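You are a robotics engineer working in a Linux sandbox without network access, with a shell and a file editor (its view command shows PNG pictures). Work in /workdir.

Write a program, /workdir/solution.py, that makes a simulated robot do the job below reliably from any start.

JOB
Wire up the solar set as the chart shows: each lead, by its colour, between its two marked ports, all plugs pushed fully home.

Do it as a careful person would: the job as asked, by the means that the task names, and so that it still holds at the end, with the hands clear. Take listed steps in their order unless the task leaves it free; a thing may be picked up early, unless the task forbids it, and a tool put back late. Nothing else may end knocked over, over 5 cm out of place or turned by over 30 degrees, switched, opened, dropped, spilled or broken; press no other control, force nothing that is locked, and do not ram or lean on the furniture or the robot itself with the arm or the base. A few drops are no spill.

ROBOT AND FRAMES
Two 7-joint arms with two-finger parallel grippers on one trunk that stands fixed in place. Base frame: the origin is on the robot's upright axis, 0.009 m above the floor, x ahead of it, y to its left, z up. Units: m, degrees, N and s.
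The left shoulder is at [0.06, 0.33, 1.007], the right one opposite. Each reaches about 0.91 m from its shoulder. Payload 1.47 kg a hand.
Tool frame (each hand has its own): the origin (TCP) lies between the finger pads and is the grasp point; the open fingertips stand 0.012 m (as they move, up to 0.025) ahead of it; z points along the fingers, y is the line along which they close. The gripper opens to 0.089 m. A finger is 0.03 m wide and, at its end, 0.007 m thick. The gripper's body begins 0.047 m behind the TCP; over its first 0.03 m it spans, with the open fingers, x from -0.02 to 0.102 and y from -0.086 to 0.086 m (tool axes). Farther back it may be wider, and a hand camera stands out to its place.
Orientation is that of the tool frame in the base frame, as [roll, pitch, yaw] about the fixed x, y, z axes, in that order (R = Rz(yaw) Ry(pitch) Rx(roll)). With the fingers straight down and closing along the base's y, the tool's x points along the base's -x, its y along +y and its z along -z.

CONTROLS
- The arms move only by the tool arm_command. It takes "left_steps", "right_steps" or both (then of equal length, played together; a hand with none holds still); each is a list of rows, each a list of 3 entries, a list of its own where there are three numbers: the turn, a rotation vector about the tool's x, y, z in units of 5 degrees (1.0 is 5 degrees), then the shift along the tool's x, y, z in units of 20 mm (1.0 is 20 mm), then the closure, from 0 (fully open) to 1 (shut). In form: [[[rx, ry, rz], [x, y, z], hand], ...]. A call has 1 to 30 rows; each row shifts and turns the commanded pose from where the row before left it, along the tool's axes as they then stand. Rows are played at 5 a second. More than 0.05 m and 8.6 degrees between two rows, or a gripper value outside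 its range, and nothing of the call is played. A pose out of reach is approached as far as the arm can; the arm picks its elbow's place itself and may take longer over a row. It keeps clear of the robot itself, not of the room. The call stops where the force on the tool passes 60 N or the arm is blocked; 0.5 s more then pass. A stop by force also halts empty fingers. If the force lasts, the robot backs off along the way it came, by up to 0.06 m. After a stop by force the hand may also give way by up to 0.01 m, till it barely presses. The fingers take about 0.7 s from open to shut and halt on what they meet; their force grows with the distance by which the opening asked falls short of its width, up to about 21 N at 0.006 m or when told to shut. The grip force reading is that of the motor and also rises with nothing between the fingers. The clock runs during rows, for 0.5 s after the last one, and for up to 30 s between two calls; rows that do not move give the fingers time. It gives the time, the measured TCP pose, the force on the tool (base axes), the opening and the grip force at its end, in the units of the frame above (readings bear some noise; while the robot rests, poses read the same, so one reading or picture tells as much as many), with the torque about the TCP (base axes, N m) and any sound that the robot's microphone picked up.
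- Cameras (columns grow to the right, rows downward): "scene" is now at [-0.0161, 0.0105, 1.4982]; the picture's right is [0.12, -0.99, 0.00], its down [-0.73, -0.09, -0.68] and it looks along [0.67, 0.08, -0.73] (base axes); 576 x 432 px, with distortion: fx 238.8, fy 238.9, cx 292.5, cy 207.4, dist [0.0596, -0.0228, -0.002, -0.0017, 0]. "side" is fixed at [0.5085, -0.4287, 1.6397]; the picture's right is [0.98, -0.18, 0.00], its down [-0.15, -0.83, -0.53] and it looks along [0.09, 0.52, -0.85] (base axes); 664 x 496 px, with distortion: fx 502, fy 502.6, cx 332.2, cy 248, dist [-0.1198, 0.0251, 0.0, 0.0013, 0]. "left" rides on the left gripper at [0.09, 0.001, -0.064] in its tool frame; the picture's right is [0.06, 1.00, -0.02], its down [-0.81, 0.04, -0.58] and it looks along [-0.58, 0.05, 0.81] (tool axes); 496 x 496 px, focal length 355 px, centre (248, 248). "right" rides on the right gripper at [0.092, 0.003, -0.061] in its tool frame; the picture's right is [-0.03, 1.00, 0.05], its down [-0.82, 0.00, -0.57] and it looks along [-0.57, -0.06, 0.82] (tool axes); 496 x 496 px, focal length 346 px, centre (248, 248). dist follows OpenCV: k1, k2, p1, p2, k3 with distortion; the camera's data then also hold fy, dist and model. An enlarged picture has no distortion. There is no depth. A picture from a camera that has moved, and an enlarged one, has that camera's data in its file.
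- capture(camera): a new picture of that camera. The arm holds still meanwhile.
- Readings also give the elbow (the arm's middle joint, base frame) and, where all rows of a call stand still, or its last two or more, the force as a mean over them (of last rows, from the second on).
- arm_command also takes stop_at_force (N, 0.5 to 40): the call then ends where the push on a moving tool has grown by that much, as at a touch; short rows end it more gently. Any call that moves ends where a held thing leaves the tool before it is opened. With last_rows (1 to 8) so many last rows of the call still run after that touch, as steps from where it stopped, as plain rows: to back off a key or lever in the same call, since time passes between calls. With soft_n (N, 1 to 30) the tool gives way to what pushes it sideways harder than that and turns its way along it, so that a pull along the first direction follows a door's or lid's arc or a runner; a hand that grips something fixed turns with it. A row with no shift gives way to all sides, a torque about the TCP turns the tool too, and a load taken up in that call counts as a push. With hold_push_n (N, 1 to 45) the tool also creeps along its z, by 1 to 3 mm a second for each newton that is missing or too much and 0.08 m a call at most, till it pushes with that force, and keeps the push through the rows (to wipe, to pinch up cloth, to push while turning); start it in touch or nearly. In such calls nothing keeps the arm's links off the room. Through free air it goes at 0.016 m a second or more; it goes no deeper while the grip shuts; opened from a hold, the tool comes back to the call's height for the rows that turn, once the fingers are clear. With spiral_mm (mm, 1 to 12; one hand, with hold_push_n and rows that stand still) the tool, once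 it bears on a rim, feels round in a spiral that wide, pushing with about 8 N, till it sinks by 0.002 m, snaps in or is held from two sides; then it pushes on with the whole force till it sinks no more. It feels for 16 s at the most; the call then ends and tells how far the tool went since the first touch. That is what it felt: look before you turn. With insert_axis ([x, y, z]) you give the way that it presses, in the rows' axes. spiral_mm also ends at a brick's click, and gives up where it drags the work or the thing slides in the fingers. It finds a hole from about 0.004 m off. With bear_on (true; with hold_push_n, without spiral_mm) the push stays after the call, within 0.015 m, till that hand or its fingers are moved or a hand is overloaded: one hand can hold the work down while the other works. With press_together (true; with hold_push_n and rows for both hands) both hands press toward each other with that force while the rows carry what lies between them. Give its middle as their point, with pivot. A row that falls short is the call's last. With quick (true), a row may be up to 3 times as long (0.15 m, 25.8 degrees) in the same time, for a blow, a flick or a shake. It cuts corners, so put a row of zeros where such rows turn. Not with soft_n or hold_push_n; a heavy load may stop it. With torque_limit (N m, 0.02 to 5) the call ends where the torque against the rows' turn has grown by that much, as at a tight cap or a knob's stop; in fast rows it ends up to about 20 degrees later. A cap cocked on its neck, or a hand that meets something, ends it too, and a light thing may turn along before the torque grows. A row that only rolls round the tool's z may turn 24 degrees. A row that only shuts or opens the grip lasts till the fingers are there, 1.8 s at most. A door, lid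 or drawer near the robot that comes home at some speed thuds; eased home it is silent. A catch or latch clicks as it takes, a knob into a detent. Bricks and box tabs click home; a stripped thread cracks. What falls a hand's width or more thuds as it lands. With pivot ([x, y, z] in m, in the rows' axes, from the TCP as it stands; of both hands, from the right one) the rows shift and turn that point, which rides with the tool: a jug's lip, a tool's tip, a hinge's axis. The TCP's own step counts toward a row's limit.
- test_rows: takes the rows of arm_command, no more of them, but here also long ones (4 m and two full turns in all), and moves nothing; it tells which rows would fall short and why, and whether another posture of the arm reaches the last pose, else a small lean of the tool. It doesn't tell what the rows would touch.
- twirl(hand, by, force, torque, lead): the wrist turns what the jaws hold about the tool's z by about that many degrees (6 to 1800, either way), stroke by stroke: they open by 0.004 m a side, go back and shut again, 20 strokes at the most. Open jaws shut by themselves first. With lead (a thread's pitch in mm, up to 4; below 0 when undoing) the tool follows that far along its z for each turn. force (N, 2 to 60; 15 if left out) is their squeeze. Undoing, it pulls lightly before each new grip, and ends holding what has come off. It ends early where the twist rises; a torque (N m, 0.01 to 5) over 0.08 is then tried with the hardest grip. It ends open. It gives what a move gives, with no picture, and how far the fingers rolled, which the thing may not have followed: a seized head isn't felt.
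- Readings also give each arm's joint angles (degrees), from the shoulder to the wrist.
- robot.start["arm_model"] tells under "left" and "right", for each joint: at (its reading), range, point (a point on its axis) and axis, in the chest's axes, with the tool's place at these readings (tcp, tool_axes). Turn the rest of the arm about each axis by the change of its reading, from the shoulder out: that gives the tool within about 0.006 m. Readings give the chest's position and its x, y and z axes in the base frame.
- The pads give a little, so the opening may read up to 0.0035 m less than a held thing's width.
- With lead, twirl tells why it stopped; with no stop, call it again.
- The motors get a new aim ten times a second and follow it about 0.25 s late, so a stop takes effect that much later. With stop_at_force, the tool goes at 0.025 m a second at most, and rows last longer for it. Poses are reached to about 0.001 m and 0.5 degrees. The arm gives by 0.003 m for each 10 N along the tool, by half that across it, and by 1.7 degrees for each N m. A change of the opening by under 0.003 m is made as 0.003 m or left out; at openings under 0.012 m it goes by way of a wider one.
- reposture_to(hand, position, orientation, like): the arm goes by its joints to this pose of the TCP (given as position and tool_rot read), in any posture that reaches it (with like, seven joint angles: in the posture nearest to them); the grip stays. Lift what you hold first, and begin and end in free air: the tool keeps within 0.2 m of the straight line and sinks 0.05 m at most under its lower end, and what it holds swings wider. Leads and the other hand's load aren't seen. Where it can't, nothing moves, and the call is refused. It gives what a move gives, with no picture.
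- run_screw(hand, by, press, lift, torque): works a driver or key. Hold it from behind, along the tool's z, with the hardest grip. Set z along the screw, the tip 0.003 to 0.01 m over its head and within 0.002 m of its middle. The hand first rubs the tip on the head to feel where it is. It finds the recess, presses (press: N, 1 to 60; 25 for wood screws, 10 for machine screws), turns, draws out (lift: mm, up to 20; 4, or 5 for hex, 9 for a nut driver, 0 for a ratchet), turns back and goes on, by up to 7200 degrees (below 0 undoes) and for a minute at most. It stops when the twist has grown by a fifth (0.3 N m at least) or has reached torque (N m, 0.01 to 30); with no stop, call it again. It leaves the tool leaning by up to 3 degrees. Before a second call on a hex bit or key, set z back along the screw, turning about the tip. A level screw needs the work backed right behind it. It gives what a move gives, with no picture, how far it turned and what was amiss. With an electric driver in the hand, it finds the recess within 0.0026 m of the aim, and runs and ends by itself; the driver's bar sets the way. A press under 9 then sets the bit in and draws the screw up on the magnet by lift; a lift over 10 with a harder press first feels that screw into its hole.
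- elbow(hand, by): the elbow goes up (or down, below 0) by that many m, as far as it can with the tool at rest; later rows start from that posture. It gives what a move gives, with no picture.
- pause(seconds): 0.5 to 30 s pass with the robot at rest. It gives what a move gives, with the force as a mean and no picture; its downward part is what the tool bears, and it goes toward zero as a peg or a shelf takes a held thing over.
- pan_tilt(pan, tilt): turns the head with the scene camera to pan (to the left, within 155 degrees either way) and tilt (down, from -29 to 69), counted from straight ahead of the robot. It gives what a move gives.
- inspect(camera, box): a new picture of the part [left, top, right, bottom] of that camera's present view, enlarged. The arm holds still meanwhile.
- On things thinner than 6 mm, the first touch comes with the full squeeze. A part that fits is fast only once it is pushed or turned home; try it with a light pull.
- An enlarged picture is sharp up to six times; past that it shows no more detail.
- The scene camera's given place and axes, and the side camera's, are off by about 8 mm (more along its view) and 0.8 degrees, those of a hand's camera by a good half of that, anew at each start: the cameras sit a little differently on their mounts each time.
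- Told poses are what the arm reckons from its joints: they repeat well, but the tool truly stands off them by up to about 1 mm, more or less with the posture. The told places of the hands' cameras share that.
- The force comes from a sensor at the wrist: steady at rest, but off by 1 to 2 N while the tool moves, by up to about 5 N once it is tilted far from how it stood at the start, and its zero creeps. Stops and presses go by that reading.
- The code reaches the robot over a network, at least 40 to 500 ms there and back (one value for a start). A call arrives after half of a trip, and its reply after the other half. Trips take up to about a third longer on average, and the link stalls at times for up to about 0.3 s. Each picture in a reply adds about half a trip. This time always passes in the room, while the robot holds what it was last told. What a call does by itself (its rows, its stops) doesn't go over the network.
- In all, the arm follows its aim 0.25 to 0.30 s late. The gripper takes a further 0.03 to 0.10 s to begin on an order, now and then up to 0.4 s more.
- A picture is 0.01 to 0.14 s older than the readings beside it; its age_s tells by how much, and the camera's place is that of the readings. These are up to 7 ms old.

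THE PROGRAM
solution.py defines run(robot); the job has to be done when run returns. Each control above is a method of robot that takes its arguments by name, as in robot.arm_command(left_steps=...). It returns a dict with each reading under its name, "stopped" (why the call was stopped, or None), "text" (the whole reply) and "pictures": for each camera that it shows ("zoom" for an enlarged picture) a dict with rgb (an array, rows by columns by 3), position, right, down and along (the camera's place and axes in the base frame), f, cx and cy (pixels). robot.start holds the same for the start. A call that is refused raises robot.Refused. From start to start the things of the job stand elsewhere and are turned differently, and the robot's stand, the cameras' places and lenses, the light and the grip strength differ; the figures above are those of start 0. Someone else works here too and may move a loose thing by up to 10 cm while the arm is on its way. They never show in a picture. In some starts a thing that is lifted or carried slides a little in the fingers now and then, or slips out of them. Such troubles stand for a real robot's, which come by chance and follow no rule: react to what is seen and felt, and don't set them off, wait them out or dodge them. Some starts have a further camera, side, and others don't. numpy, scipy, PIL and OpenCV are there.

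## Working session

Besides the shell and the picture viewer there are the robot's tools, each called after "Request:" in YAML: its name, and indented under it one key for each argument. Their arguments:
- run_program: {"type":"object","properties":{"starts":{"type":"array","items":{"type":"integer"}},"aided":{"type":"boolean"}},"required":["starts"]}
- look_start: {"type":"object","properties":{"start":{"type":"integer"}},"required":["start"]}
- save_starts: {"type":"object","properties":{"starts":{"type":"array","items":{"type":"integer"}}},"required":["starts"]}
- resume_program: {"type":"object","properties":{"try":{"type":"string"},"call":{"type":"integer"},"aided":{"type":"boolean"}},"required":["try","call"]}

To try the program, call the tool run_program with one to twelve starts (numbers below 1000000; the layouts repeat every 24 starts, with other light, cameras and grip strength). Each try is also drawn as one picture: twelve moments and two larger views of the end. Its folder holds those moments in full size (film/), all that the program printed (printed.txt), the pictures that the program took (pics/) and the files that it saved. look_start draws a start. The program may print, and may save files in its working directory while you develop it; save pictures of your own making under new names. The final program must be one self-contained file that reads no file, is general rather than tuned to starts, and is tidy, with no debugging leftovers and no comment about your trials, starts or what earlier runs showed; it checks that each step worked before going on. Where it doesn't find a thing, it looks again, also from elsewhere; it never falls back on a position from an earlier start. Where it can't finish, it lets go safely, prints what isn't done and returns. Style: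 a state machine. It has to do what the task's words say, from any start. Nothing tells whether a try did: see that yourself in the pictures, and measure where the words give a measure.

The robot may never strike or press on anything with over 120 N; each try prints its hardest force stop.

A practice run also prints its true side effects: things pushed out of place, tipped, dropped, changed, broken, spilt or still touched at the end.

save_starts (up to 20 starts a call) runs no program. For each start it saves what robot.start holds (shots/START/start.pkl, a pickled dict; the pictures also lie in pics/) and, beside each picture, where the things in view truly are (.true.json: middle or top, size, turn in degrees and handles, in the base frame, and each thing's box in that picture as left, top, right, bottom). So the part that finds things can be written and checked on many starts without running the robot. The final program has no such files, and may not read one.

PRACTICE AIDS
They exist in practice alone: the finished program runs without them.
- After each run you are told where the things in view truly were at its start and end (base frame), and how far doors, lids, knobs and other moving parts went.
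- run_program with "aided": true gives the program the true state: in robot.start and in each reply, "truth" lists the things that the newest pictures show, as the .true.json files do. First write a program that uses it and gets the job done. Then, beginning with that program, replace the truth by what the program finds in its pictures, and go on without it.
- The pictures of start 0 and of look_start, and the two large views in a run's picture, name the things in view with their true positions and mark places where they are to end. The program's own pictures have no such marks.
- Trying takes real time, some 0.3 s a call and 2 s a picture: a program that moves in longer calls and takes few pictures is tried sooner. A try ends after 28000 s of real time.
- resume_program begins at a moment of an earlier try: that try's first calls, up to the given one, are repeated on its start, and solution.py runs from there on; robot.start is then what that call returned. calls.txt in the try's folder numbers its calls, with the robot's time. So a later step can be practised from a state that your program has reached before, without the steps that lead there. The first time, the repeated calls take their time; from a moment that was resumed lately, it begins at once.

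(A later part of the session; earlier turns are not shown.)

```bash
cd /workdir && cat src/50*
```

```text
# ---------------------------------------------------------------- the bench and its survey

TILT = 45.0                 # of the fingers, when a plug is held for plugging in
PORT_RISE = 39 * MM         # of the ports over the table, until the table has been touched
DEVICE_HEIGHTS = {'SOLAR PANEL': 0.08, 'CHARGE CONTROLLER': 0.11, 'HOUSE BATTERY': 0.115,
                  'WEATHER RADIO': 0.19, 'CAMP LANTERN': 0.19, 'CABIN FAN': 0.19}

# Heading against the row, tilt, roll, distance, and the port's place in the picture.
CALIBRATION_LOOKS = [(0, 45, 0, 0.22, -24, -26), (-35, 45, 0, 0.20, -24, -26), (-30, 62, 15, 0.22, 20, -24),
                     (0, 62, 0, 0.25, 0, 2), (0, 62, 0, 0.22, 0, -27), (30, 62, -15, 0.22, -20, -24),
                     (35, 45, 0, 0.20, 24, -26), (0, 45, 0, 0.22, 24, -26), (0, 36, 0, 0.24, 0, -29)]
PORT_LOOKS = [(0, 45, 0, 0.20, 24, -27), (0, 45, 0, 0.20, -24, -27), (0, 55, 0, 0.21, 0, -27),
              (20, 55, 0, 0.24, -20, -24), (-20, 55, 0, 0.24, 20, -24)]


class Bench:
    """The robot at the table: knows the ports, and moves the arms about in the free air."""

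    def __init__(self, robot):
        self.robot = robot
        self.head = Camera(robot, 'scene')
        self.gaze = list(robot.start['head pan, tilt'])
        self.arms = [Arm(robot, 'left'), Arm(robot, 'right')]
        self.sightings = {arm: [] for arm in self.arms}
        self.ports = []
        self.middle = self.head.whole.on_plane(self.head.whole.centre, UP * WORK_HEIGHT)
        self.heading = heading_of(self.middle)
        self.table = WORK_HEIGHT - PORT_RISE
        self.table_edges = None     # right, left and front
        self.obstacles = None       # boxes that the hands keep clear of
        self.touches = []           # heights at which the fingers have met the table

    def spot(self, left, out, up=0.0):
        """The point that far left of the row's middle, out from the faces and over the table."""
        return at_height(self.middle + leftward(self.heading) * left - ahead(self.heading) * out, self.table + up)

    def left_of(self, points):
        return (points - self.middle) @ leftward(self.heading)

    def out_of(self, points):
        return (self.middle - points) @ ahead(self.heading)

    def in_row_measures(self, points):
        return np.stack([self.left_of(points), self.out_of(points), points[..., 2] - self.table], -1)

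    def boxes(self):
        """Lowest and highest (left, out, up) of each device and of each plug that is in its port."""
        boxes = []
        for device, height in DEVICE_HEIGHTS.items():
            lefts, outs, _ = self.in_row_measures(np.array([p.point for p in self.ports if p.device == device])).T
            boxes.append([(lefts.min() - 0.036, -0.1, 0), (lefts.max() + 0.036, outs.mean(), height)])
            if device == 'SOLAR PANEL':
                boxes.append([(lefts.min() - 0.085, -0.15, 0), (lefts.max() + 0.085, -0.03, 0.21)])
        for port in self.ports:
            if port.filled:
                boxes.append(self.in_row_measures(port.point) + [(-0.008, 0, -0.006), (0.008, 0.034, 0.006)])
        return np.array(boxes)

    def clearance(self, position, axes, opening):
        """The gap between a hand in this pose and the devices, their plugs and the chart behind them."""
        points = self.in_row_measures(position + hand_outline(opening) @ axes.T)[:, None]
        low, high = self.obstacles.transpose(1, 0, 2)
        beyond = np.maximum(low - points, points - high)
        gaps = np.linalg.norm(np.maximum(beyond, 0), axis=-1) + np.minimum(beyond.max(-1), 0)
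        return float(min(gaps.min(), points[..., 1].min() + 0.14))

    def table_margin(self, points):
        """How far points lie inside the table's edges."""
        right, left, front = self.table_edges
        lefts = self.left_of(points)
        return np.minimum(np.minimum(lefts - right, left - lefts), front - self.out_of(points))

    def top_view(self, views, middle, width, depth, step):
        sheet = Sheet(middle, -leftward(self.heading), -ahead(self.heading), width, depth, step)
        eye, blind = views[0].origin, np.zeros(sheet.shape, np.uint8)
        for low, high in self.obstacles[self.obstacles[:, 1, 2] > middle[2] - self.table + 0.02]:
            high[2] = min(high[2], eye[2] - self.table - 0.02)
            corners = np.array([self.spot(*corner) for corner in itertools.product(*zip(low, high + MM))])
            shadow = eye + (corners - eye) * (middle[2] - eye[2]) / (corners[:, 2:] - eye[2])
            cv2.fillConvexPoly(blind, cv2.convexHull(np.int32(sheet.cell(shadow))), 1)
        return TopView(sheet, views, (blind == 0) & (self.table_margin(sheet.points) > 0))

    def survey(self):
        """The whole table in front of the devices, as the head sees it with the arms out of the way."""
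        for arm in self.arms:
            self.park(arm)
        self.head.capture()
        views = [self.head.enlarge_about(self.spot(left, 0.1), 0.17) for left in (0.39, 0.13, -0.13, -0.39)]
        self.table_edges = self.table_edges or self.find_table_edges(views)
        return self.top_view(views, self.spot(0, 0.09, 5 * MM), 1.1, 0.28, MM)

    def survey_by_hand(self, left):
        """One stretch of the table, as a hand's camera sees it from above."""
        middle = self.spot(left, 0.08)
        arm = min(self.arms, key=lambda arm: level_distance(arm.kinematics.shoulder, middle))
        self.hover(arm, middle, tool_axes(self.heading, 15), 0.42)
        views = [arm.camera.enlarge_about(self.spot(left + side, 0.08), 0.14) for side in (0.13, -0.13)]
        return self.top_view(views, self.spot(0, 0.09, 5 * MM), 1.1, 0.28, MM)

    def find_table_edges(self, views):
        """Where the table's even shade ends to the right, to the left and in front."""
        sheet = Sheet(self.spot(0, 0.16), leftward(self.heading), -ahead(self.heading), 1.16, 0.28, 2 * MM)
        light = np.log(cv2.medianBlur(np.uint8(sheet.draw(views)[0].mean(-1)), 15) + 5.0)
        lefts, outs = self.left_of(sheet.points[0]), self.out_of(sheet.points[:, 0])
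        along_row, outward = np.median(light[outs < 0.15], 0), np.median(light[:, np.abs(lefts) < 0.35], 1)

        def edge(profile, places, beyond):
            steps = places[(np.abs(np.gradient(profile)) > 0.035) & (places > beyond)]
            return min(steps, default=places.max()) - 4 * MM

        return -edge(along_row, -lefts, 0.41), edge(along_row, lefts, 0.41), edge(outward, outs, 0.12)

    def hover(self, arm, point, axes, least_height):
        """Brings a hand's camera straight over a point, with the hand as nearly in these axes as it can be."""
        spot = point + ahead(self.heading) * min(self.out_of(point) - 0.03, 0)
        toward = heading_of(point - arm.kinematics.shoulder)
        others = [tool_axes(toward + turn, tilt) for turn in (0, 45, -45, 90, -90) for tilt in (52, 22)]
        for choice in [axes] + sorted(others, key=lambda other: np.linalg.norm(turn_between(axes, other))):
            for height in least_height + np.arange(4) * 0.04:
                stand = at_height(spot, self.table + height) - choice @ arm.camera.mount_origin
                if self.clearance(stand, choice, FULL_OPENING) > 0.012:
                    break
            if arm.kinematics.comfort(stand, choice) > 0 and self.fly(arm, stand, choice):
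                return
        raise Setback(f'the {arm.name} hand cannot get over the lead')

    def look_down(self, arm, point, axes):
        """A close view from above of what lies around a point."""
        self.hover(arm, point, axes, 0.23)
        return self.top_view([arm.camera.enlarge_about(point, 0.07)], point + UP * MM, 0.12, 0.12, 0.35 * MM)

    def parking_poses(self, arm, targets):
        """High poses for an idle arm; first those that leave the head's view of the targets free."""
        eye = self.head.whole.origin
        sights = np.array([unit(target - eye) for target in targets])
        poses = []
        for swing in (20, 10, 35, 0, 50):
            position = at_height(arm.kinematics.shoulder + ahead(arm.side * swing) * 0.41, 1.27)
            axes = tool_axes(arm.side * swing, 30)
            angles = arm.kinematics.elbow_up_angles(position, axes)
            if angles is not None:
                joints = np.vstack([arm.kinematics.forward(np.radians(angles))[2][[0, 2, 5, 6]], position])
                links = np.vstack([np.linspace(a, b, 5)[1:] for a, b in zip(joints, joints[1:])]) - eye
                gap = np.sqrt(np.min(np.sum(links ** 2, 1)[:, None] - (links @ sights.T) ** 2))
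                poses.append((min(gap, 0.11), position, axes))
        return [pose[1:] for pose in sorted(poses, key=lambda pose: -pose[0])]

    def rise(self, arm):
        """Takes the hand up and away from the devices."""
        if arm.aim[2] < self.table + 0.24:
            back = ahead(self.heading) * np.clip(0.09 - self.out_of(arm.aim), 0, 0.06)
            low = at_height(arm.aim - back / 3, max(arm.aim[2], self.table + 0.09))
            arm.follow([(low, arm.aim_axes), (at_height(arm.aim - back, self.table + 0.25), arm.aim_axes)], 0.015)

    def park(self, arm, targets=None):
        if arm.parked and targets is None:
            return
        self.rise(arm)
        usual = [self.spot(left, out) for left in (-0.47, 0, 0.52) for out in (0, 0.2)]
        poses = self.parking_poses(arm, targets or usual)
        if not any(arm.reposture(*pose) for pose in poses):
            arm.follow([(at_height(arm.aim, max(arm.aim[2], 1.1)), arm.aim_axes), poses[0]])
            arm.reposture(*poses[0])
        arm.parked = targets is None

    def way_to(self, arm, position, axes, opening):
        """Poses that lead an empty hand to a pose, high enough to pass the devices."""
        for lift in (None, 0.12, 0.16, 0.2, 0.26):
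            way = [(position, axes)]
            if lift:
                height = max(arm.aim[2], position[2], self.table + lift)
                way = [(at_height(arm.aim, height), arm.aim_axes), (at_height(position, height), axes)] + way
            gaps = [self.clearance(*pose, opening) for pose in arm.rows(way, 0.02, 10)[1]]
            if min(gaps) >= min(0.015, gaps[0], gaps[-1]):
                break
        return way

    def fly(self, arm, position, axes, opening=FULL_OPENING, onward=()):
        """Takes an empty hand to a pose over the table, in a posture that also reaches the onward poses."""
        if arm.kinematics.spare_reach(position, axes) < 3 * MM:
            return False
        for other in self.arms:
            if other is not arm:
                self.park(other)
        if abs(arm.width - opening) > 2 * MM:
            arm.set_opening(opening)
        parked = arm.aim[2] > self.table + 0.4
        for posture_at in ([] if parked else [None]) + [(position, axes), *onward[-1:]]:
            if posture_at:
                self.rise(arm)
                above = posture_at[0] - ahead(self.heading) * max(0.06 - self.out_of(posture_at[0]), 0)
                arm.reposture(at_height(above, max(above[2], self.table + 0.29)), posture_at[1])
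            way = self.way_to(arm, position, axes, opening)
            if arm.can_follow(way + list(onward)) and arm.follow(way):
                return bool(np.linalg.norm(arm.position - position) < 6 * MM)
        return False

    def turn_head(self, pan, tilt):
        self.robot.pan_tilt(pan=float(pan), tilt=float(tilt))

    def find_ports(self):
        for pan, tilt, sight in ((0, 0, None), (0, 5, -0.4), (0, -5, 0.4), (30, 0, None), (-30, 0, None)):
            if pan or tilt:
                self.turn_head(self.gaze[0] + pan, self.gaze[1] + tilt)
            for arm in self.arms:
                self.park(arm, sight and [self.spot(sight, 0)])
            for middle, heading in guess_rows(self.head.capture()) + [(self.middle, self.heading)]:
                views = [self.head.enlarge_about(middle + leftward(heading) * left, 0.16)
                         for left in (0.36, 0.12, -0.12, -0.36)]
                try:
                    self.ports = name_ports(views, middle, heading)
                except Setback as setback:  # DBG
                    DBG.log(setback)  # DBG
                    continue  # DBG
                except Setback:
                    continue
                self.middle, self.heading = fit_row([port.point for port in self.ports])
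                self.obstacles = self.boxes()
                return
        raise Setback('the ports were not found')

    def read_chart(self):
        for radius, up in ((0.3, 0.26), (0.25, 0.26), (0.36, 0.3), (0.28, 0.2)):
            for arm in self.arms:
                if radius != 0.3 or arm.side * self.heading > 20:
                    self.park(arm, [self.spot(left, -0.33, 0.4) for left in (-0.25, -0.1, 0.1, 0.25)])
            self.head.capture()
            try:
                return read_chart(self.head.enlarge_about(self.spot(0, -0.25, up), radius), self.ports)
            except Setback as setback:  # DBG
                DBG.log(setback)  # DBG
            except Setback:
                continue
        raise Setback('the chart could not be read')

    def look_at_port(self, arm, port, look, doubt):
        """Adds a sighting of the port by this hand's camera; tells whether that worked."""
        turn, tilt, roll, distance, right, down = look
        guess = port.as_seen_by.get(arm, port.point)
        toward = np.clip(wrap(heading_of(guess - arm.kinematics.shoulder) - self.heading), -45, 45)
        for give in (0, 0.3, 0.6):
            axes = tool_axes(self.heading + turn + give * (toward - turn), tilt, roll)
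            stand = arm.camera.stand_for(guess, axes, distance + give * 0.1, right, down)
            if arm.kinematics.spare_reach(stand, axes) > 0.015:
                break
        if not self.fly(arm, stand, axes):
            return False
        view = arm.camera.enlarge_about(guess, 1.3 * doubt + 0.012)
        pixel = sight_port(view, port, guess, self.heading, doubt)
        if pixel is None: DBG.log('not sighted', port, look)  # DBG
        if pixel is not None:
            self.sightings[arm].append((port, view, pixel))
        return pixel is not None

    def calibrate(self, arm, port):
        """Finds how this hand's camera truly sits, from looks at one port out of many poses."""
        sightings = self.sightings[arm] = []
        arm.camera.fix = np.zeros(6)
        for look in ((0, 55, 0, 0.3, 14, -20), (0, 55, 0, 0.3, -14, -20), (20, 55, 0, 0.34, 0, -20),
                     (-20, 55, 0, 0.34, 0, -20)):
            if len(sightings) < 2:
                self.look_at_port(arm, port, look, 0.045)
        if len(sightings) < 2:
            raise Setback(f'the {arm.name} hand did not see the port {port}')
        port.as_seen_by[arm] = meeting_point([view.ray(pixel) for _, view, pixel in sightings])
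        if np.linalg.norm(port.as_seen_by[arm] - port.point) > 0.08:
            del port.as_seen_by[arm]
            raise Setback(f'the {arm.name} hand mistook the port {port}')
        self.update_row()
        for look in CALIBRATION_LOOKS:
            self.look_at_port(arm, port, look, 0.012)
        if len(sightings) < 6:
            raise Setback(f'the {arm.name} hand got too few looks at the port {port}')
        self.adjust(arm)

    def see_to_camera(self, arm, attempt):
        """Calibrates a hand's camera unless that is done; each attempt takes another port for it."""
        if len(self.sightings[arm]) < 6:
            by_reach = sorted((port for port in self.ports if not port.filled),
                              key=lambda port: abs(level_distance(port.point, arm.kinematics.shoulder) - 0.7))
            self.calibrate(arm, by_reach[attempt % len(by_reach)])

    def measure(self, arm, port):
        """Measures a port with the hand that is to plug into it."""
        self.see_to_camera(arm, port.attempts)
        known = len(self.sightings[arm])
        for look in PORT_LOOKS:
            if self.looks_at(arm, port) < 2:
                self.look_at_port(arm, port, look, 0.014)
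        if len(self.sightings[arm]) > known:
            self.adjust(arm)
        if self.looks_at(arm, port) < 2:
            raise Setback(f'the port {port} could not be measured')

    def looks_at(self, arm, port):
        return sum(seen is port for seen, _, _ in self.sightings[arm])

    def adjust(self, arm):
        sightings = self.sightings[arm]
        fix, places, misses = adjust_camera(sightings)
        while misses.max() > 2 * MM:
            DBG.log('drop sighting', misses * 1000)  # DBG
            del sightings[misses.argmax()]
            fix, places, misses = adjust_camera(sightings)
        if len(sightings) < 6 or np.any(np.abs(fix) > 4 * HAND_CAMERA_DOUBT):
            sightings.clear()
            raise Setback(f'the looks of the {arm.name} hand do not agree')
        arm.camera.fix = fix
        for port, place in places.items():
            if self.looks_at(arm, port) >= 2:
                port.as_seen_by[arm] = place
        DBG.log('adjust', arm.name, (arm.camera.fix * 1000).round(1), 'miss %.2f %.2f' % (misses.mean() * 1000, misses.max() * 1000), port.label, place)  # DBG
        self.update_row()

    def update_row(self):
        """Brings the head's camera, and the ports that only it has seen, in line with the hands."""
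        measured = [port for port in self.ports if port.as_seen_by]
        for port in measured:
            port.point = np.mean(list(port.as_seen_by.values()), 0)
        likely_fix = np.array([8 * MM, 8 * MM, 14 * MM, 0.014, 0.014, 0.014])
        self.head.fix = least_squares(lambda fix: np.concatenate(
            [sight_miss(*port.sighting, port.point, fix) / MM for port in measured] + [fix / likely_fix]),
            np.zeros(6), x_scale=MM).x
        height = np.median([port.point[2] for port in measured])
        for port in self.ports:
            if not port.as_seen_by:
                view, pixel = port.sighting
                port.point = view.correct(self.head.fix).on_plane(pixel, UP * height)
        self.middle, self.heading = fit_row([port.point for port in self.ports])
        self.table = np.median(self.touches or [height - PORT_RISE])
        self.obstacles = self.boxes()
```

```bash
cd /workdir && cat src/60*
```

```text
# ---------------------------------------------------------------- planning grips

SHOULDER_LEAD = 24.5 * MM   # of a held plug's body ahead of the heel, so that the toe stays off the face
HEEL_GAP = 0.5 * MM         # between the heel and the table while the fingers shut
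DRAW_BACK = 0.035           # by which a plug is drawn out from under, or off, another lead
CROWDED = 25                # square mm of other leads under the fingers that rule out a grip


@dataclass(eq=False)
class Grip:
    arm: Arm
    position: np.ndarray    # of the TCP with the fingers on the table
    axes: np.ndarray
    opening: float
    cost: float = 0.0
    crowd: float = 0.0      # square mm of other leads under the fingers
    crossed: bool = False   # another lead passes over or under the plug's front


def socket_pose(bench, port, out=0.0, up=0.0):
    """About where the hand stands with a plug's body that far out from its port and over it."""
    axes = tool_axes(bench.heading, TILT)
    return port.point - ahead(bench.heading) * (SHOULDER_LEAD + out) + UP * (up - 5 * MM) - axes @ HEEL, axes


def plug_pose(bench, plug, skew=0.0):
    """The hand's pose to take a plug from behind; the pads turn a plug that lies askew to them."""
    axes = tool_axes(plug.heading + skew, TILT)
    heel = plug.point(plug.length / 2 - SHOULDER_LEAD) + leftward(plug.heading) * -4 * MM * np.radians(skew)
    return at_height(heel, bench.table) - axes @ HEEL, axes


def plug_grip(bench, view, arm, plug, port):
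    """The best grip with which this arm can take a plug straight to its port, or None."""
    others, width = other_colours(plug.colour), PLUG_SIZES[port.kind][0]
    if plug.colour == 'black':
        width = float(np.clip(plug.width, width, 17 * MM))
    area = functools.partial(view.area, point=plug.middle, heading=plug.heading, alongs=range(-20, -3))
    crossed = area(others, alongs=range(-3, 30), lefts=range(-11, 12)) > 8
    draws = [np.zeros(3), -ahead(plug.heading) * DRAW_BACK][:1 + crossed]
    if min(bench.table_margin(plug.point(-0.01) + draw) for draw in draws) < 2 * MM:
        return None
    beside = int((width + view.smear(plug.middle, leftward(plug.heading), 12 * MM)) / 2 / MM) + 3
    grips = []
    for skew, play in itertools.product((0, 10, -10, 20, -20), (11 * MM, 6.5 * MM)):
        position, axes = plug_pose(bench, plug, skew)
        opening = width + play + 0.25 * MM * abs(skew)
        poses = [(position + draw, axes) for draw in draws]
        comfort = min(arm.kinematics.comfort(*pose) for pose in poses + [socket_pose(bench, port, -0.015)])
        if comfort > 0 and min(bench.clearance(*pose, opening) for pose in poses) > 3 * MM:
            half = int(opening / 2 / MM) + 8
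            crowd = area(others, lefts=range(-half, half + 1)) + sum(
                area([plug.colour], lefts=side) for side in (range(beside, half), range(1 - half, 1 - beside)))
            cost = abs(skew) / 20 + (play < 10 * MM) * 0.5 + min(crowd / 20, 3) + crossed + max(0.08 - comfort, 0) * 25
            grips.append(Grip(arm, position, axes, opening, cost, crowd, crossed))
    return min(grips, key=lambda grip: grip.cost, default=None)


def drag_grip(bench, view, arms, colour, point, heading, thickness):
    """The best grip on a lead where it passes a point in this heading, or None.

    Close to the devices the hand only fits in askew; the heels then turn the lead as they shut."""
    leans = [(20, 0), (0, 0), (40, 0), (40, 20), (55, 20)]
    if thickness < 8 * MM:
        leans += [(45, 35), (45, 45), (55, 45), (55, 55)]
    grips = []
    for turn, side, (tilt, skew) in itertools.product((0, 180), (1, -1), leans):
        way, opening = heading + turn + side * skew, thickness + (13 + skew / 8) * MM
        axes = tool_axes(way, tilt)
        position = at_height(point - axes @ (HEEL if tilt else (HEEL + TOE) / 2), bench.table - (axes @ HEEL)[2])
        if (side < 0 and skew == 0) or bench.clearance(position, axes, opening) < 3 * MM:
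            continue
        half = int(opening / 2 / MM) + 9
        under = range(-17, 18, 2) if tilt == 0 else range(-6, 24, 2) if tilt == 20 else range(-10, 14, 2)
        crowd = view.area(other_colours(colour), point, way, under, range(-half, half + 1))
        for arm in arms:
            comfort = arm.kinematics.comfort(position, axes)
            awkward = abs(wrap(way - heading_of(point - arm.kinematics.shoulder)))
            cost = (min(crowd / 20, 4) + (skew / 45) ** 2 + abs(tilt - 20) / 60 + max(0.08 - comfort, 0) * 25
                    + max(awkward - 90, 0) / 60)
            if comfort > 0.01:
                grips.append(Grip(arm, position, axes, opening, cost, crowd))
    return min(grips, key=lambda grip: grip.cost, default=None)


def trailed(line, shift):
    """Where the points of a limp cord end up when its last point is drawn along a shift."""
    line = line.copy()
    lengths = np.linalg.norm(np.diff(line, axis=0), axis=1)
    for _ in range(8):
        line[-1] += shift / 8
        for i in range(len(line) - 2, -1, -1):
            line[i] = line[i + 1] + unit(line[i] - line[i + 1]) * lengths[i]
    return line


def hindrance(line, plugs):
    """How much a cord along this line is in the way of the fingers that are to take these plugs."""
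    cost = 0.0
    for plug in plugs:
        gaps = np.linalg.norm((line[:, None] - plug.point(np.array([0.005, -0.015, -0.04])))[..., :2], axis=-1).min(0)
        cost += np.max(np.clip(2 - gaps / 0.017, 0, 1) * (1, 1, 0.5))
    return float(cost)


def resting_cost(bench, view, plug, port):
    """How badly a place suits a plug that is to be taken from there to its port."""
    pose, socket = plug_pose(bench, plug), socket_pose(bench, port)
    comfort = max(min(arm.kinematics.comfort(*pose), arm.kinematics.comfort(*socket) * 10) for arm in bench.arms)
    crowd = view.area(other_colours(plug.colour), plug.middle, plug.heading, range(-28, 33, 3), range(-24, 25, 3))
    return (max(0.018 - bench.clearance(*pose, 0.025), 0) * 150 + max(0.04 - comfort, 0) * 100
            + max(0.045 - bench.table_margin(plug.middle), 0) * 150 + crowd / 70)


def best_drag(bench, view, port, tail, rest, tether, others, chance):
    """Cost, shift and turn for the hand that holds the last point of a lead's tail, to bring its plug into the open.

    `rest` is the lead beyond the hold, `tether` the place where that is fast, if it is."""
    hold = tail[-1]
    links = tail[np.unique(np.linspace(0, len(tail) - 1, max(len(tail) // 6, 2)).astype(int))]
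    to_port = wrap(bench.heading - heading_of(links[0] - links[1]))
    following = np.clip(1 - np.arange(len(rest)) * CORD_STEP / 0.25, 0, 1)[:, None]
    hindrance_now = hindrance(np.vstack([tail, rest]), others)
    best = (np.inf, np.zeros(3), 0.0)
    for left, out in itertools.product(np.arange(-0.12, 0.121, 0.03), np.arange(0.055, 0.176, 0.02)):
        goal = at_height(bench.spot(bench.left_of(hold) + left, out), hold[2])
        shift = goal - hold
        if bench.table_margin(goal) < 0.015 or np.linalg.norm(shift) < 0.02:
            continue
        if tether is not None and level_distance(goal, tether) > max(0.85 * len(rest) * CORD_STEP,
                                                                     level_distance(hold, tether)):
            continue
        limp = trailed(links, shift)
        shoved = max(shift @ unit(rest[min(8, len(rest) - 1)] - tail[0]), 0)
        brushed = view.sheet.read(view.hanging, np.linspace(hold, goal, 12)).mean()
        base = (np.linalg.norm(shift) * (6 + 50 * brushed) + shoved * 8 + chance()
                + 1.5 * (hindrance(np.vstack([limp, rest + following * shift]), others) - hindrance_now))
        for turn in (0.0, float(np.clip(to_port, -35, 35))):
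            stiff = goal + Rotation.from_euler('z', turn, degrees=True).apply(links - hold)
            cost = base + abs(turn) / 200
            for line in (stiff, limp if len(tail) > 12 else links + shift):
                plug = Plug(port.colour, line[0] + unit(line[1] - line[0]) * BODY_LENGTH / 2,
                            heading_of(line[0] - line[1]), 1.0, PLUG_SIZES[port.kind][0])
                cost += resting_cost(bench, view, plug, port) / 2 + level_distance(plug.middle, port.point)
            best = min(best, (cost, shift, turn), key=lambda option: option[0])
    return best
```

```bash
cd /workdir && head -c 29000 src/70*
```

```text
# ---------------------------------------------------------------- the state machine

MOST_ATTEMPTS = 12          # for one port, pulling its lead into the open included
HARDEST_PUSH = 44.0         # N


@dataclass(eq=False)
class Errand:
    """The plug that is being dealt with."""
    port: Port
    grip: Grip
    plug: Plug = None
    tail: np.ndarray = None      # for a drag: the lead from its loose end to where it is to be held
    drag: tuple = None           # and the shift and turn that it is to get
    shoulder: np.ndarray = None  # of a held plug: the middle of its body's front, in tool axes
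    gap: float = 0.0             # between the body of a plug in its port and the device's face
    presses: int = 0             # that the plug has got from behind

    @property
    def arm(self):
        return self.grip.arm


class Wiring:
    """Each state is a method that does one step, checks it and returns the next state."""

    def __init__(self, robot):
        self.bench = Bench(robot)
        self.errand = None
        self.view = None
        self.loose = {}          # for each colour, its plugs that lie on the table
        self.cords = {}          # and, once it is plugged in, its lead from there on
        self.failures = []       # (port, arm, place of the grip) of each errand that went wrong
        self.to_check = []       # ports whose plugs are to be looked at next
        self.checked = set()     # ports that have been looked at since a lead was last moved
        self.further_looks = 0
        self.dice = np.random.default_rng(0)

    def run(self):
        state = self.find_ports
        while state:
            DBG.log('>>', state.__name__, self.errand and (str(self.errand.port), self.errand.arm.name) if state.__name__ in ('take_plug', 'drag_lead') else '')  # DBG
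            try:
                state = state()
            except (Setback, self.bench.robot.Refused) as setback:
                DBG.log('SETBACK', setback)  # DBG
                if not self.errand:
                    print(f'Giving up: {setback}.')
                state = self.recover if self.errand else self.finish if state != self.finish else None

    # ------------------------------------------------------------ looking and choosing

    def find_ports(self):
        self.bench.find_ports()
        return self.read_chart

    def read_chart(self):
        self.bench.read_chart()
        return self.measure_row

    def measure_row(self):
        """Measures the outermost ports from close by, which also lines up the head's camera."""
        bench = self.bench
        by_place = sorted(bench.ports, key=lambda port: bench.left_of(port.point))
        for end in (by_place[:4], by_place[:-5:-1]):
            for port in end:
                pose = socket_pose(bench, port)
                with contextlib.suppress(Setback):
                    bench.measure(max(bench.arms, key=lambda arm: arm.kinematics.comfort(*pose)), port)
                    break
                DBG.log('SETBACK measure_row', port)  # DBG
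        if not any(port.as_seen_by for port in bench.ports):
            raise Setback('no port could be measured')
        return self.survey

    def survey(self):
        self.errand = None
        return self.take_stock(self.bench.survey())

    def look_again(self):
        """Looks from a hand for a lead that the head has found no way to take."""
        bench = self.bench
        ports = [port for port in bench.ports if not port.filled]
        rounds, which = divmod(self.further_looks, len(ports))
        self.further_looks += 1
        left = np.clip(bench.left_of(ports[which].point) + (0, 0.15, -0.15)[rounds % 3], -0.3, 0.3)
        with contextlib.suppress(Setback):
            return self.take_stock(bench.survey_by_hand(left))
        return self.survey

    def take_stock(self, view):
        """Finds the leads in a view of the table; a loose plug too many casts doubt on those that are plugged in."""
        self.view = view
        for colour in COLOURS:
            plugs = view.plugs(colour)
            filled = [port for port in self.bench.ports if port.colour == colour and port.filled]
            self.loose[colour] = plugs[:2 - len(filled)]
            if sum(plug.score > 0.85 for plug in plugs) + len(filled) > 2:
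                self.to_check += [port for port in filled if port not in self.checked.union(self.to_check)]
            if filled:
                self.cords[colour] = view.hanging_cord(colour, [port.point for port in filled], self.loose[colour])
        DBG.survey(self)  # DBG
        return self.next_check if self.to_check else self.choose

    def open_ports(self, colour):
        return [port for port in self.bench.ports if port.colour == colour and not port.filled]

    def partner(self, port):
        return next(other for other in self.bench.ports if other.colour == port.colour and other is not port)

    def lead_ends(self, colour):
        """For each open port of a lead: the port, its plug if that is seen, and the lead from that end on."""
        ports, plugs = self.open_ports(colour), self.loose[colour]
        if len(ports) < 2:
            return [(port, plugs[0] if plugs else None, self.cords[colour][::-1]) for port in ports]
        cords = [self.view.cord(colour, plug.point(BODY_LENGTH / 2)) for plug in plugs] or [self.view.cord(colour)]
        if len(cords[0]) == 0:
            return []
        ends = list(itertools.zip_longest(plugs, (cords + [cords[0][::-1]])[:2]))
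        if colour == 'black' and len(plugs) == 2:
            ports.sort(key=lambda port: PLUG_SIZES[port.kind][0])
            ends.sort(key=lambda end: end[0].width)
        else:
            ports.sort(key=lambda port: self.bench.left_of(port.point))
            ends.sort(key=lambda end: self.bench.left_of(end[1][0]))
        return [(port, *end) for port, end in zip(ports, ends)]

    def choose(self):
        """Picks a plug to pull out of a corner before other leads cover it, or else the easiest to plug in."""
        bench, errands = self.bench, []
        for port, plug, cord in (end for colour in COLOURS for end in self.lead_ends(colour)):
            if port.attempts < MOST_ATTEMPTS:
                errands += self.plug_errands(port, plug, cord) or self.drag_errands(port, plug, cord)
        DBG.log('choose', [(e.port.colour, e.port.label, e.arm.name[0], 'T' if e.tail is None else len(e.tail), round(float(e.grip.cost), 1)) for e in errands])  # DBG
        if errands:
            self.errand = min(errands, key=lambda errand: errand.grip.cost + 0.3 * errand.port.attempts)
            self.errand.port.attempts += 1
            self.checked.clear()
            return self.measure_port if self.errand.tail is None else self.drag_lead
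        if self.further_looks < 8 and any(not port.filled and port.attempts < MOST_ATTEMPTS for port in bench.ports):
            return self.look_again
        self.to_check = sorted((port for port in bench.ports if port.filled and port not in self.checked),
                               key=lambda port: (port.plugged_by.side, bench.left_of(port.point)))
        return self.next_check if self.to_check else self.finish

    def plug_errands(self, port, plug, cord):
        """Ways to take a plug straight to its port."""
        errands = []
        for arm in self.bench.arms if plug else ():
            failures = self.failures_at(port, arm, plug.middle)
            grip = failures < 2 and plug_grip(self.bench, self.view, arm, plug, port)
            if grip:
                uncalibrated = not self.bench.sightings[arm]
                grip.cost += self.order_cost(port, plug, cord) + 2 * failures + uncalibrated
                errands.append(Errand(port, grip, plug))
        return errands

    def failures_at(self, port, arm, place):
        return sum(p is port and a is arm and level_distance(at, place) < 0.02 for p, a, at in self.failures)

    def order_cost(self, port, plug, cord):
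        """Higher for a move that shoves slack across the table or lays its lead over other loose plugs."""
        outward, partner = -ahead(self.bench.heading), self.partner(port)
        far_end = partner.point if partner.filled or len(cord) == 0 else cord[-1]
        bow = 0.17 if partner.filled else 0.11
        corners = [port.point, port.point + outward * bow, far_end + outward * bow * partner.filled, far_end]
        t = np.linspace(0, 1, 40)[:, None]
        curve = np.hstack([(1 - t) ** 3, 3 * t * (1 - t) ** 2, 3 * t ** 2 * (1 - t), t ** 3]) @ corners
        slack = level_distance(plug.middle, far_end) - level_distance(port.point + outward * 0.07, far_end) - 0.05
        return 3.5 * hindrance(curve, self.other_plugs(port)) + (0 if partner.filled else 20 * max(slack, 0))

    def other_plugs(self, port):
        return [plug for colour in COLOURS if colour != port.colour for plug in self.loose[colour]]

    def drag_errands(self, port, plug, cord):
        """Ways to take hold of a lead near a plug that cannot be taken where it lies, and to move it."""
        bench, partner = self.bench, self.partner(port)
        holds = [(cord[:i + 1], heading_of(cord[i - 2] - cord[i + 2]), CORD_WIDTH)
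                 for i in range(9 if plug else 4, min(len(cord) - 8, 44), 2) if cord[i, 2] < bench.table + 0.01]
        if plug and len(cord) > 8:
            holds.append((plug.point(np.array([BODY_LENGTH / 2, -4 * MM])), plug.heading, PLUG_SIZES[port.kind][0]))
        cornered = not plug or not any(plug_grip(bench, self.view, arm, plug, port) for arm in bench.arms)
        urgency = 5 if cornered and port.attempts < 4 else 0
        errands = []
        for tail, heading, thickness in holds:
            grip = bench.table_margin(tail[-1]) > 0.005 and drag_grip(
                bench, self.view, bench.arms, port.colour, tail[-1], heading, thickness)
            if grip:
                grip.cost += 1.2 + len(tail) / 12 + 2 * self.failures_at(port, grip.arm, tail[-1]) - urgency
                errands.append(Errand(port, grip, plug if len(tail) == 2 else None, tail))
        errands = sorted(errands, key=lambda errand: errand.grip.cost)[:3]
        for errand in errands:
            cost, *errand.drag = best_drag(
                bench, self.view, port, errand.tail, cord[len(errand.tail) + 1:],
                partner.point if partner.filled else None, self.other_plugs(port),
                lambda: self.dice.random() * 0.15 * port.attempts)
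            errand.grip.cost += cost
        return [errand for errand in errands if errand.grip.cost < np.inf]

    # ------------------------------------------------------------ handling a lead

    def lower_onto(self, grip, onward):
        """Brings the open fingers down until they feel the table; gives the table's height there."""
        bench, arm = self.bench, grip.arm
        if not bench.fly(arm, grip.position + UP * 0.05, grip.axes, grip.opening, [(grip.position, grip.axes)] + onward):
            raise Setback(f'the {arm.name} arm cannot follow the way')
        if arm.move(grip.position + UP * 0.016, stop_at_force=5):
            arm.settle(arm.aim, 0.7 * MM)
            arm.move(arm.aim - UP * 0.022, stride=1.2 * MM, stop_at_force=3)
        touch = (arm.position + arm.axes @ HEEL)[2]
        DBG.log('touch', (touch - self.bench.table) * 1000, touch, arm.force, bool(arm.stopped))  # DBG
        if not arm.stopped or touch - bench.table > (2.2 if len(bench.touches) > 1 else 4.5) * MM:
            raise Setback('the fingers did not come down on the table')
        arm.move(at_height(arm.aim, arm.position[2] + HEEL_GAP))
        return touch

    def drag_lead(self):
        """Takes hold of a lead near its plug and draws that into the open."""
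        bench, errand, arm, colour = self.bench, self.errand, self.errand.arm, self.errand.port.colour
        bench.see_to_camera(arm, errand.port.attempts)
        hold = errand.tail[-1]
        view = bench.look_down(arm, hold, tool_axes(heading_of(errand.grip.axes[:, 0]), 35))
        if errand.plug:
            plug = self.plug_near(view, errand.plug)
            holds = [(plug.point(along * MM), plug.heading, plug.width) for along in (-4, 4)]
        else:
            cord = view.cord(colour)
            holds = [(cord[i], heading_of(cord[i - 2] - cord[i + 2]), CORD_WIDTH) for i in range(2, len(cord) - 2)
                     if level_distance(cord[i], hold) < 0.014]
            DBG.near(self, view, [])  # DBG
        grips = [(drag_grip(bench, view, [arm], colour, *hold), *hold) for hold in holds]
        grips = [option for option in grips if option[0]]
        if not grips:
            raise Setback(f'the {colour} lead cannot be taken where it was seen')
        grip, point, heading, _ = min(grips, key=lambda option: option[0].cost + 10 * level_distance(option[1], hold))
        errand.grip = grip
        shift, turn = errand.drag
        skew = wrap(2 * (heading_of(grip.axes[:, 0]) - heading)) / 2
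        swing = Rotation.from_euler('z', np.clip(turn - skew, -55, 55), degrees=True).as_matrix()
        goal, axes = point + shift + swing @ (grip.position - point) + UP * 3 * MM, swing @ grip.axes
        while bench.clearance(goal, axes, grip.opening) < 8 * MM:
            goal -= ahead(bench.heading) * 5 * MM
        lift = UP * 0.014
        way = [(grip.position + lift, grip.axes), ((grip.position + goal) / 2 + lift, grip.axes), (goal + lift, axes)]
        DBG.log('drag', len(errand.tail), bench.in_row_measures(point), bench.in_row_measures(point + shift), 'turn %.0f skew %.0f tilt %.0f crowd %.0f' % (turn, skew, np.degrees(np.arccos(-grip.axes[2, 2])), grip.crowd))  # DBG
        self.lower_onto(grip, way)
        arm.set_opening(0)
        DBG.log('drag width', arm.width, arm.force)  # DBG
        if arm.width < 0.8 * MM:
            raise Setback(f'the fingers missed the {colour} lead')
        if not arm.follow(way, stop_at_force=7):
            raise Setback(f'the {colour} lead did not come along')
        arm.move(goal, stop_at_force=3)
        self.let_go(arm, grip.opening)
        return self.survey

    def plug_near(self, view, plug):
        near = [found for found in view.plugs(plug.colour) if level_distance(found.middle, plug.middle) < 0.03]
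        DBG.near(self, view, near)  # DBG
        if not near:
            raise Setback(f'the {plug.colour} plug is no longer where it was seen')
        return near[0]

    def let_go(self, arm, opening):
        """Opens the fingers and draws them up from among the cords, shaking off any that clings to them."""
        arm.set_opening(opening)
        start, axes = arm.aim, arm.aim_axes
        clear = start + (UP - axes[:, 2]) * 0.015
        if self.bench.clearance(clear, axes, opening) < min(self.bench.clearance(start, axes, opening), 3 * MM):
            clear = start + UP * 0.025
        for side in (0, 0.02, -0.02):
            low = clear + leftward(self.bench.heading) * side - ahead(self.bench.heading) * abs(side)
            high = at_height(low - ahead(self.bench.heading) * 0.01, max(low[2], self.bench.table + 0.13))
            if arm.follow([(low, axes), (high, axes)], stop_at_force=9):
                return
            arm.set_opening(0.035)

    # ------------------------------------------------------------ plugging in

    def measure_port(self):
        arm, port, partner = self.errand.arm, self.errand.port, self.partner(self.errand.port)
        self.bench.measure(arm, port)
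        if partner.kind != port.kind and not partner.filled:    # the plug may turn out to be the one for that port
            with contextlib.suppress(Setback):
                self.bench.measure(arm, partner)
        return self.take_plug

    def carrying_way(self, grip, port):
        """From a grip up, out from the devices and over the other plugs to a stand before the port."""
        stand = socket_pose(self.bench, port, 0.04, 0.02)
        start = grip.position - ahead(heading_of(grip.axes[:, 0])) * DRAW_BACK * grip.crossed
        lifted = at_height(start, stand[0][2])
        clear = lifted - ahead(self.bench.heading) * max(0.085 - self.bench.out_of(lifted), 0)
        return [(start + UP * HEEL_GAP, grip.axes), (lifted, grip.axes), (clear, grip.axes), stand]

    def take_plug(self):
        bench, errand, arm = self.bench, self.errand, self.errand.arm
        view = bench.look_down(arm, errand.plug.middle, errand.grip.axes)
        plug = errand.plug = self.plug_near(view, errand.plug)
        grip = plug_grip(bench, view, arm, plug, errand.port)
        if not grip or grip.crowd > CROWDED:
            DBG.log('crowd', grip and grip.crowd)  # DBG
            self.failures += [(errand.port, other, plug.middle) for other in (bench.arms if grip else [arm])] * 2
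            raise Setback(f'there is no room beside the {plug.colour} plug')
        errand.grip = grip
        way = self.carrying_way(grip, errand.port)
        table = self.lower_onto(grip, way + [socket_pose(bench, errand.port, -0.015)])
        arm.set_opening(0)
        if grip.crossed:
            if not arm.move(at_height(way[0][0], arm.aim[2]), stop_at_force=8):
                raise Setback(f'the {plug.colour} plug is caught')
            arm.set_opening(grip.opening)
            arm.set_opening(0)
        DBG.log('width', arm.width, plug.width, plug.length, plug.score, arm.force, grip.cost, grip.crowd, grip.crossed)  # DBG
        partner = self.partner(errand.port)
        if plug_kind(plug.colour, arm.width) != errand.port.kind and not partner.filled and arm in partner.as_seen_by:
            errand.port = partner
        heel = arm.position + arm.axes @ HEEL
        shoulder = heel + ahead(heading_of(arm.axes[:, 2])) * SHOULDER_LEAD
        errand.shoulder = arm.axes.T @ (at_height(shoulder, table + PLUG_SIZES[errand.port.kind][1] / 2) - arm.position)
        DBG.inhand(self, 'shut')  # DBG
        self.check_hold()
        bench.touches.append(table)
        bench.update_row()
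        return self.carry_plug

    def sight_shoulder(self):
        """Looks how far the held plug sticks out of the fingers."""
        errand, arm = self.errand, self.errand.arm
        heading, shoulder = heading_of(arm.axes[:, 2]), arm.position + arm.axes @ errand.shoulder
        shift = shoulder_shift(arm.camera.enlarge_about(shoulder, 0.025), errand.port.colour, shoulder, heading)
        errand.shoulder = errand.shoulder + arm.axes.T @ ahead(heading) * shift
        DBG.log('hold', shift * 1000, arm.width)  # DBG
        return (arm.axes @ (errand.shoulder - HEEL)) @ ahead(heading)

    def check_hold(self):
        """The fingers have to hold the right plug alone, and it has to stand clear of their toes."""
        port, width = self.errand.port, self.errand.arm.width
        if abs(width / PLUG_SIZES[port.kind][0] - 1) > 0.15 or plug_kind(port.colour, width) != port.kind:
            raise Setback(f'the fingers are not shut on the {port.colour} plug alone')
        if not -3 * MM < self.sight_shoulder() - SHOULDER_LEAD < 5 * MM:
            raise Setback(f'the {port.colour} plug does not sit well in the fingers')

    def carry_plug(self):
        errand, arm = self.errand, self.errand.arm
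        if not arm.follow(self.carrying_way(errand.grip, errand.port)[1:], stop_at_force=8):
            raise Setback(f'the {errand.port.colour} plug did not come along')
        DBG.inhand(self, 'carried')  # DBG
        self.check_hold()
        return self.push_plug

    def push_plug(self):
        bench, errand, arm, port = self.bench, self.errand, self.errand.arm, self.errand.port
        inward, axes, tip = ahead(bench.heading), tool_axes(bench.heading, TILT), PLUG_SIZES[port.kind][2]

        def gap(position):
            return (port.as_seen_by[arm] - position - axes @ errand.shoulder) @ inward

        for left, up in ((0, 0), (0, 4), (0, -4), (4, 0), (-4, 0)):
            before = (port.as_seen_by[arm] - axes @ errand.shoulder - inward * (tip + 3 * MM)
                      + (leftward(bench.heading) * left + UP * up) * MM)
            arm.follow([(at_height(before - inward * 3 * MM, arm.aim[2]), axes), (before, axes)], 0.006)
            arm.settle(before)
            reached = arm.push(inward, lambda force: force > (HARDEST_PUSH if gap(arm.position) < tip - 1.5 * MM else 20))
            DBG.log('pushed', gap(reached) * 1000, arm.heard)  # DBG
            if not arm.heard_snap():
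                self.sight_shoulder()
            if arm.heard_snap() or gap(reached) < tip - 3.5 * MM:
                port.filled, port.plugged_by, port.plug_length = True, arm, errand.plug.length
                self.let_go(arm, arm.width + 0.01)
                DBG.inhand(self, 'left')  # DBG
                return self.check_plug
            arm.move(before - inward * 3 * MM, stride=2 * MM)
            self.check_hold()
        del port.as_seen_by[arm]
        bench.sightings[arm] = [sighting for sighting in bench.sightings[arm] if sighting[0] is not port]
        raise Setback(f'the {port.colour} plug did not go into {port}')

    # ------------------------------------------------------------ seeing that the plugs are home

    def next_check(self):
        self.errand = None
        if not self.to_check:
            return self.survey
        port = self.to_check.pop()
        port.plugged_by.heard.clear()
        self.errand = Errand(port, Grip(port.plugged_by, *socket_pose(self.bench, port), 0.026))
        return self.check_plug

    def check_plug(self):
        """Looks from above how far the plug in a port stands off the device's face."""
        bench, errand, arm, port = self.bench, self.errand, self.errand.arm, self.errand.port
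        self.checked.add(port)
        port.home = port.home or arm.heard_snap()
        rear = Plug(port.colour, port.as_seen_by[arm] - ahead(bench.heading) * port.plug_length, bench.heading, 1.0, 0.0)
        view = bench.look_down(arm, rear.middle, tool_axes(bench.heading, TILT))
        DBG.near(self, view, [])  # DBG
        port.filled = view.area([port.colour], rear.middle, rear.heading, range(-2, 14), range(-4, 5)) > 60
        gap = errand.gap = view.body_end(rear, -1, -3 * MM, 8 * MM)
        DBG.log('gap', port, port.filled, gap * 1000, arm.heard_snap())  # DBG
        if arm.heard_snap() or errand.presses:
            port.home = port.filled and gap < (2.5 if arm.heard_snap() else 1.2) * MM
            port.plug_length += gap * port.home
        else:
            port.home = port.home and port.filled and gap < 0.9 * MM
        bench.update_row()
        if port.home or not port.filled:
            return self.next_check
        return self.press_plug if errand.presses < 2 else self.pull_plug

    def reach_around(self, position, axes):
        """Brings the open fingers down around a plug that is in its port, and shuts them."""
        arm, port = self.errand.arm, self.errand.port
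        if not (self.bench.fly(arm, position + UP * 0.03, axes, 0.026, [(position, axes)])
                and arm.move(position, stop_at_force=5)):
            raise Setback(f'the fingers cannot get at the plug in {port}')
        arm.settle(position)
        arm.set_opening(0)
        DBG.log('boot', arm.width, arm.force)  # DBG
        if arm.width < 2 * MM:
            port.filled = port.home = False
            raise Setback(f'there is no plug in {port}')

    def press_plug(self):
        """Shuts the toes of the fingers on the plug's boot and pushes its body with them."""
        errand, arm, port = self.errand, self.errand.arm, self.errand.port
        inward, axes = ahead(self.bench.heading), tool_axes(self.bench.heading, TILT)
        toe = port.as_seen_by[arm] - inward * (port.plug_length + errand.gap + 2.5 * MM)
        self.reach_around(toe - axes @ TOE, axes)
        arm.push(inward, lambda force: force > HARDEST_PUSH)
        DBG.log('pressed', (arm.position + arm.axes @ TOE - toe) * 1000, arm.heard)  # DBG
        self.let_go(arm, 0.022)
        errand.presses += 1
        return self.check_plug

    def pull_plug(self):
        """Takes hold of a plug that will not go home, to lay it down and begin afresh."""
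        port = self.errand.port
        if port.attempts < MOST_ATTEMPTS:
            self.reach_around(*socket_pose(self.bench, port, self.errand.gap))
            port.filled = False
            self.bench.update_row()
        raise Setback(f'the {port.colour} plug does not go home in {port}')

    # ------------------------------------------------------------ setbacks and the end

    def lay_down(self, errand):
        """Puts what the fingers hold on the table; from the height of the ports, on a free spot close by."""
        bench, arm = self.bench, errand.arm
        heel, axes = arm.aim + arm.aim_axes @ HEEL, arm.aim_axes
        if heel[2] > bench.table + 0.025:
            heading = heading_of(axes[:, 0])
            spots = [bench.spot(bench.left_of(heel) + left, out)
                     for left in (0, 0.03, -0.03, 0.06, -0.06) for out in (0.06, 0.09, 0.12)]
            spot = min(spots, key=lambda spot: 8 * level_distance(spot, heel) + resting_cost(
                bench, self.view, Plug(errand.port.colour, spot + ahead(heading) * 0.012, heading, 1.0, 0.0), errand.port))
            arm.move(arm.aim - ahead(bench.heading) * max(0.06 - bench.out_of(heel), 0), stop_at_force=30)
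            high = max(arm.aim[2], bench.table + 0.085)
            arm.follow([(at_height(arm.aim, high), axes), (at_height(spot - axes @ HEEL, high), axes)], stop_at_force=8)
        arm.move(at_height(arm.aim, bench.table - (axes @ HEEL)[2] + 2 * MM), stop_at_force=5)

    def recover(self):
        """Lays down whatever the hand holds and takes the hand away."""
        errand, arm = self.errand, self.errand.arm
        self.errand = None
        if errand.plug or errand.tail is not None:
            self.failures.append((errand.port, arm, errand.plug.middle if errand.tail is None else errand.tail[-1]))
        if arm.closure == 1 and arm.width > MM:
            self.lay_down(errand)
        if arm.aim[2] < self.bench.table + 0.1:
            self.let_go(arm, max(arm.width + 0.01 * (arm.closure == 1), 0.02))
        return self.next_check

    def finish(self):
        for port in self.bench.ports:
            if not port.home:
                print(f'Not done: the {port.colour} lead is not home in {port}.')
        for arm in self.bench.arms:
            self.bench.park(arm)
        DBG.end(self)  # DBG


def run(robot):
    Wiring(robot).run()
```

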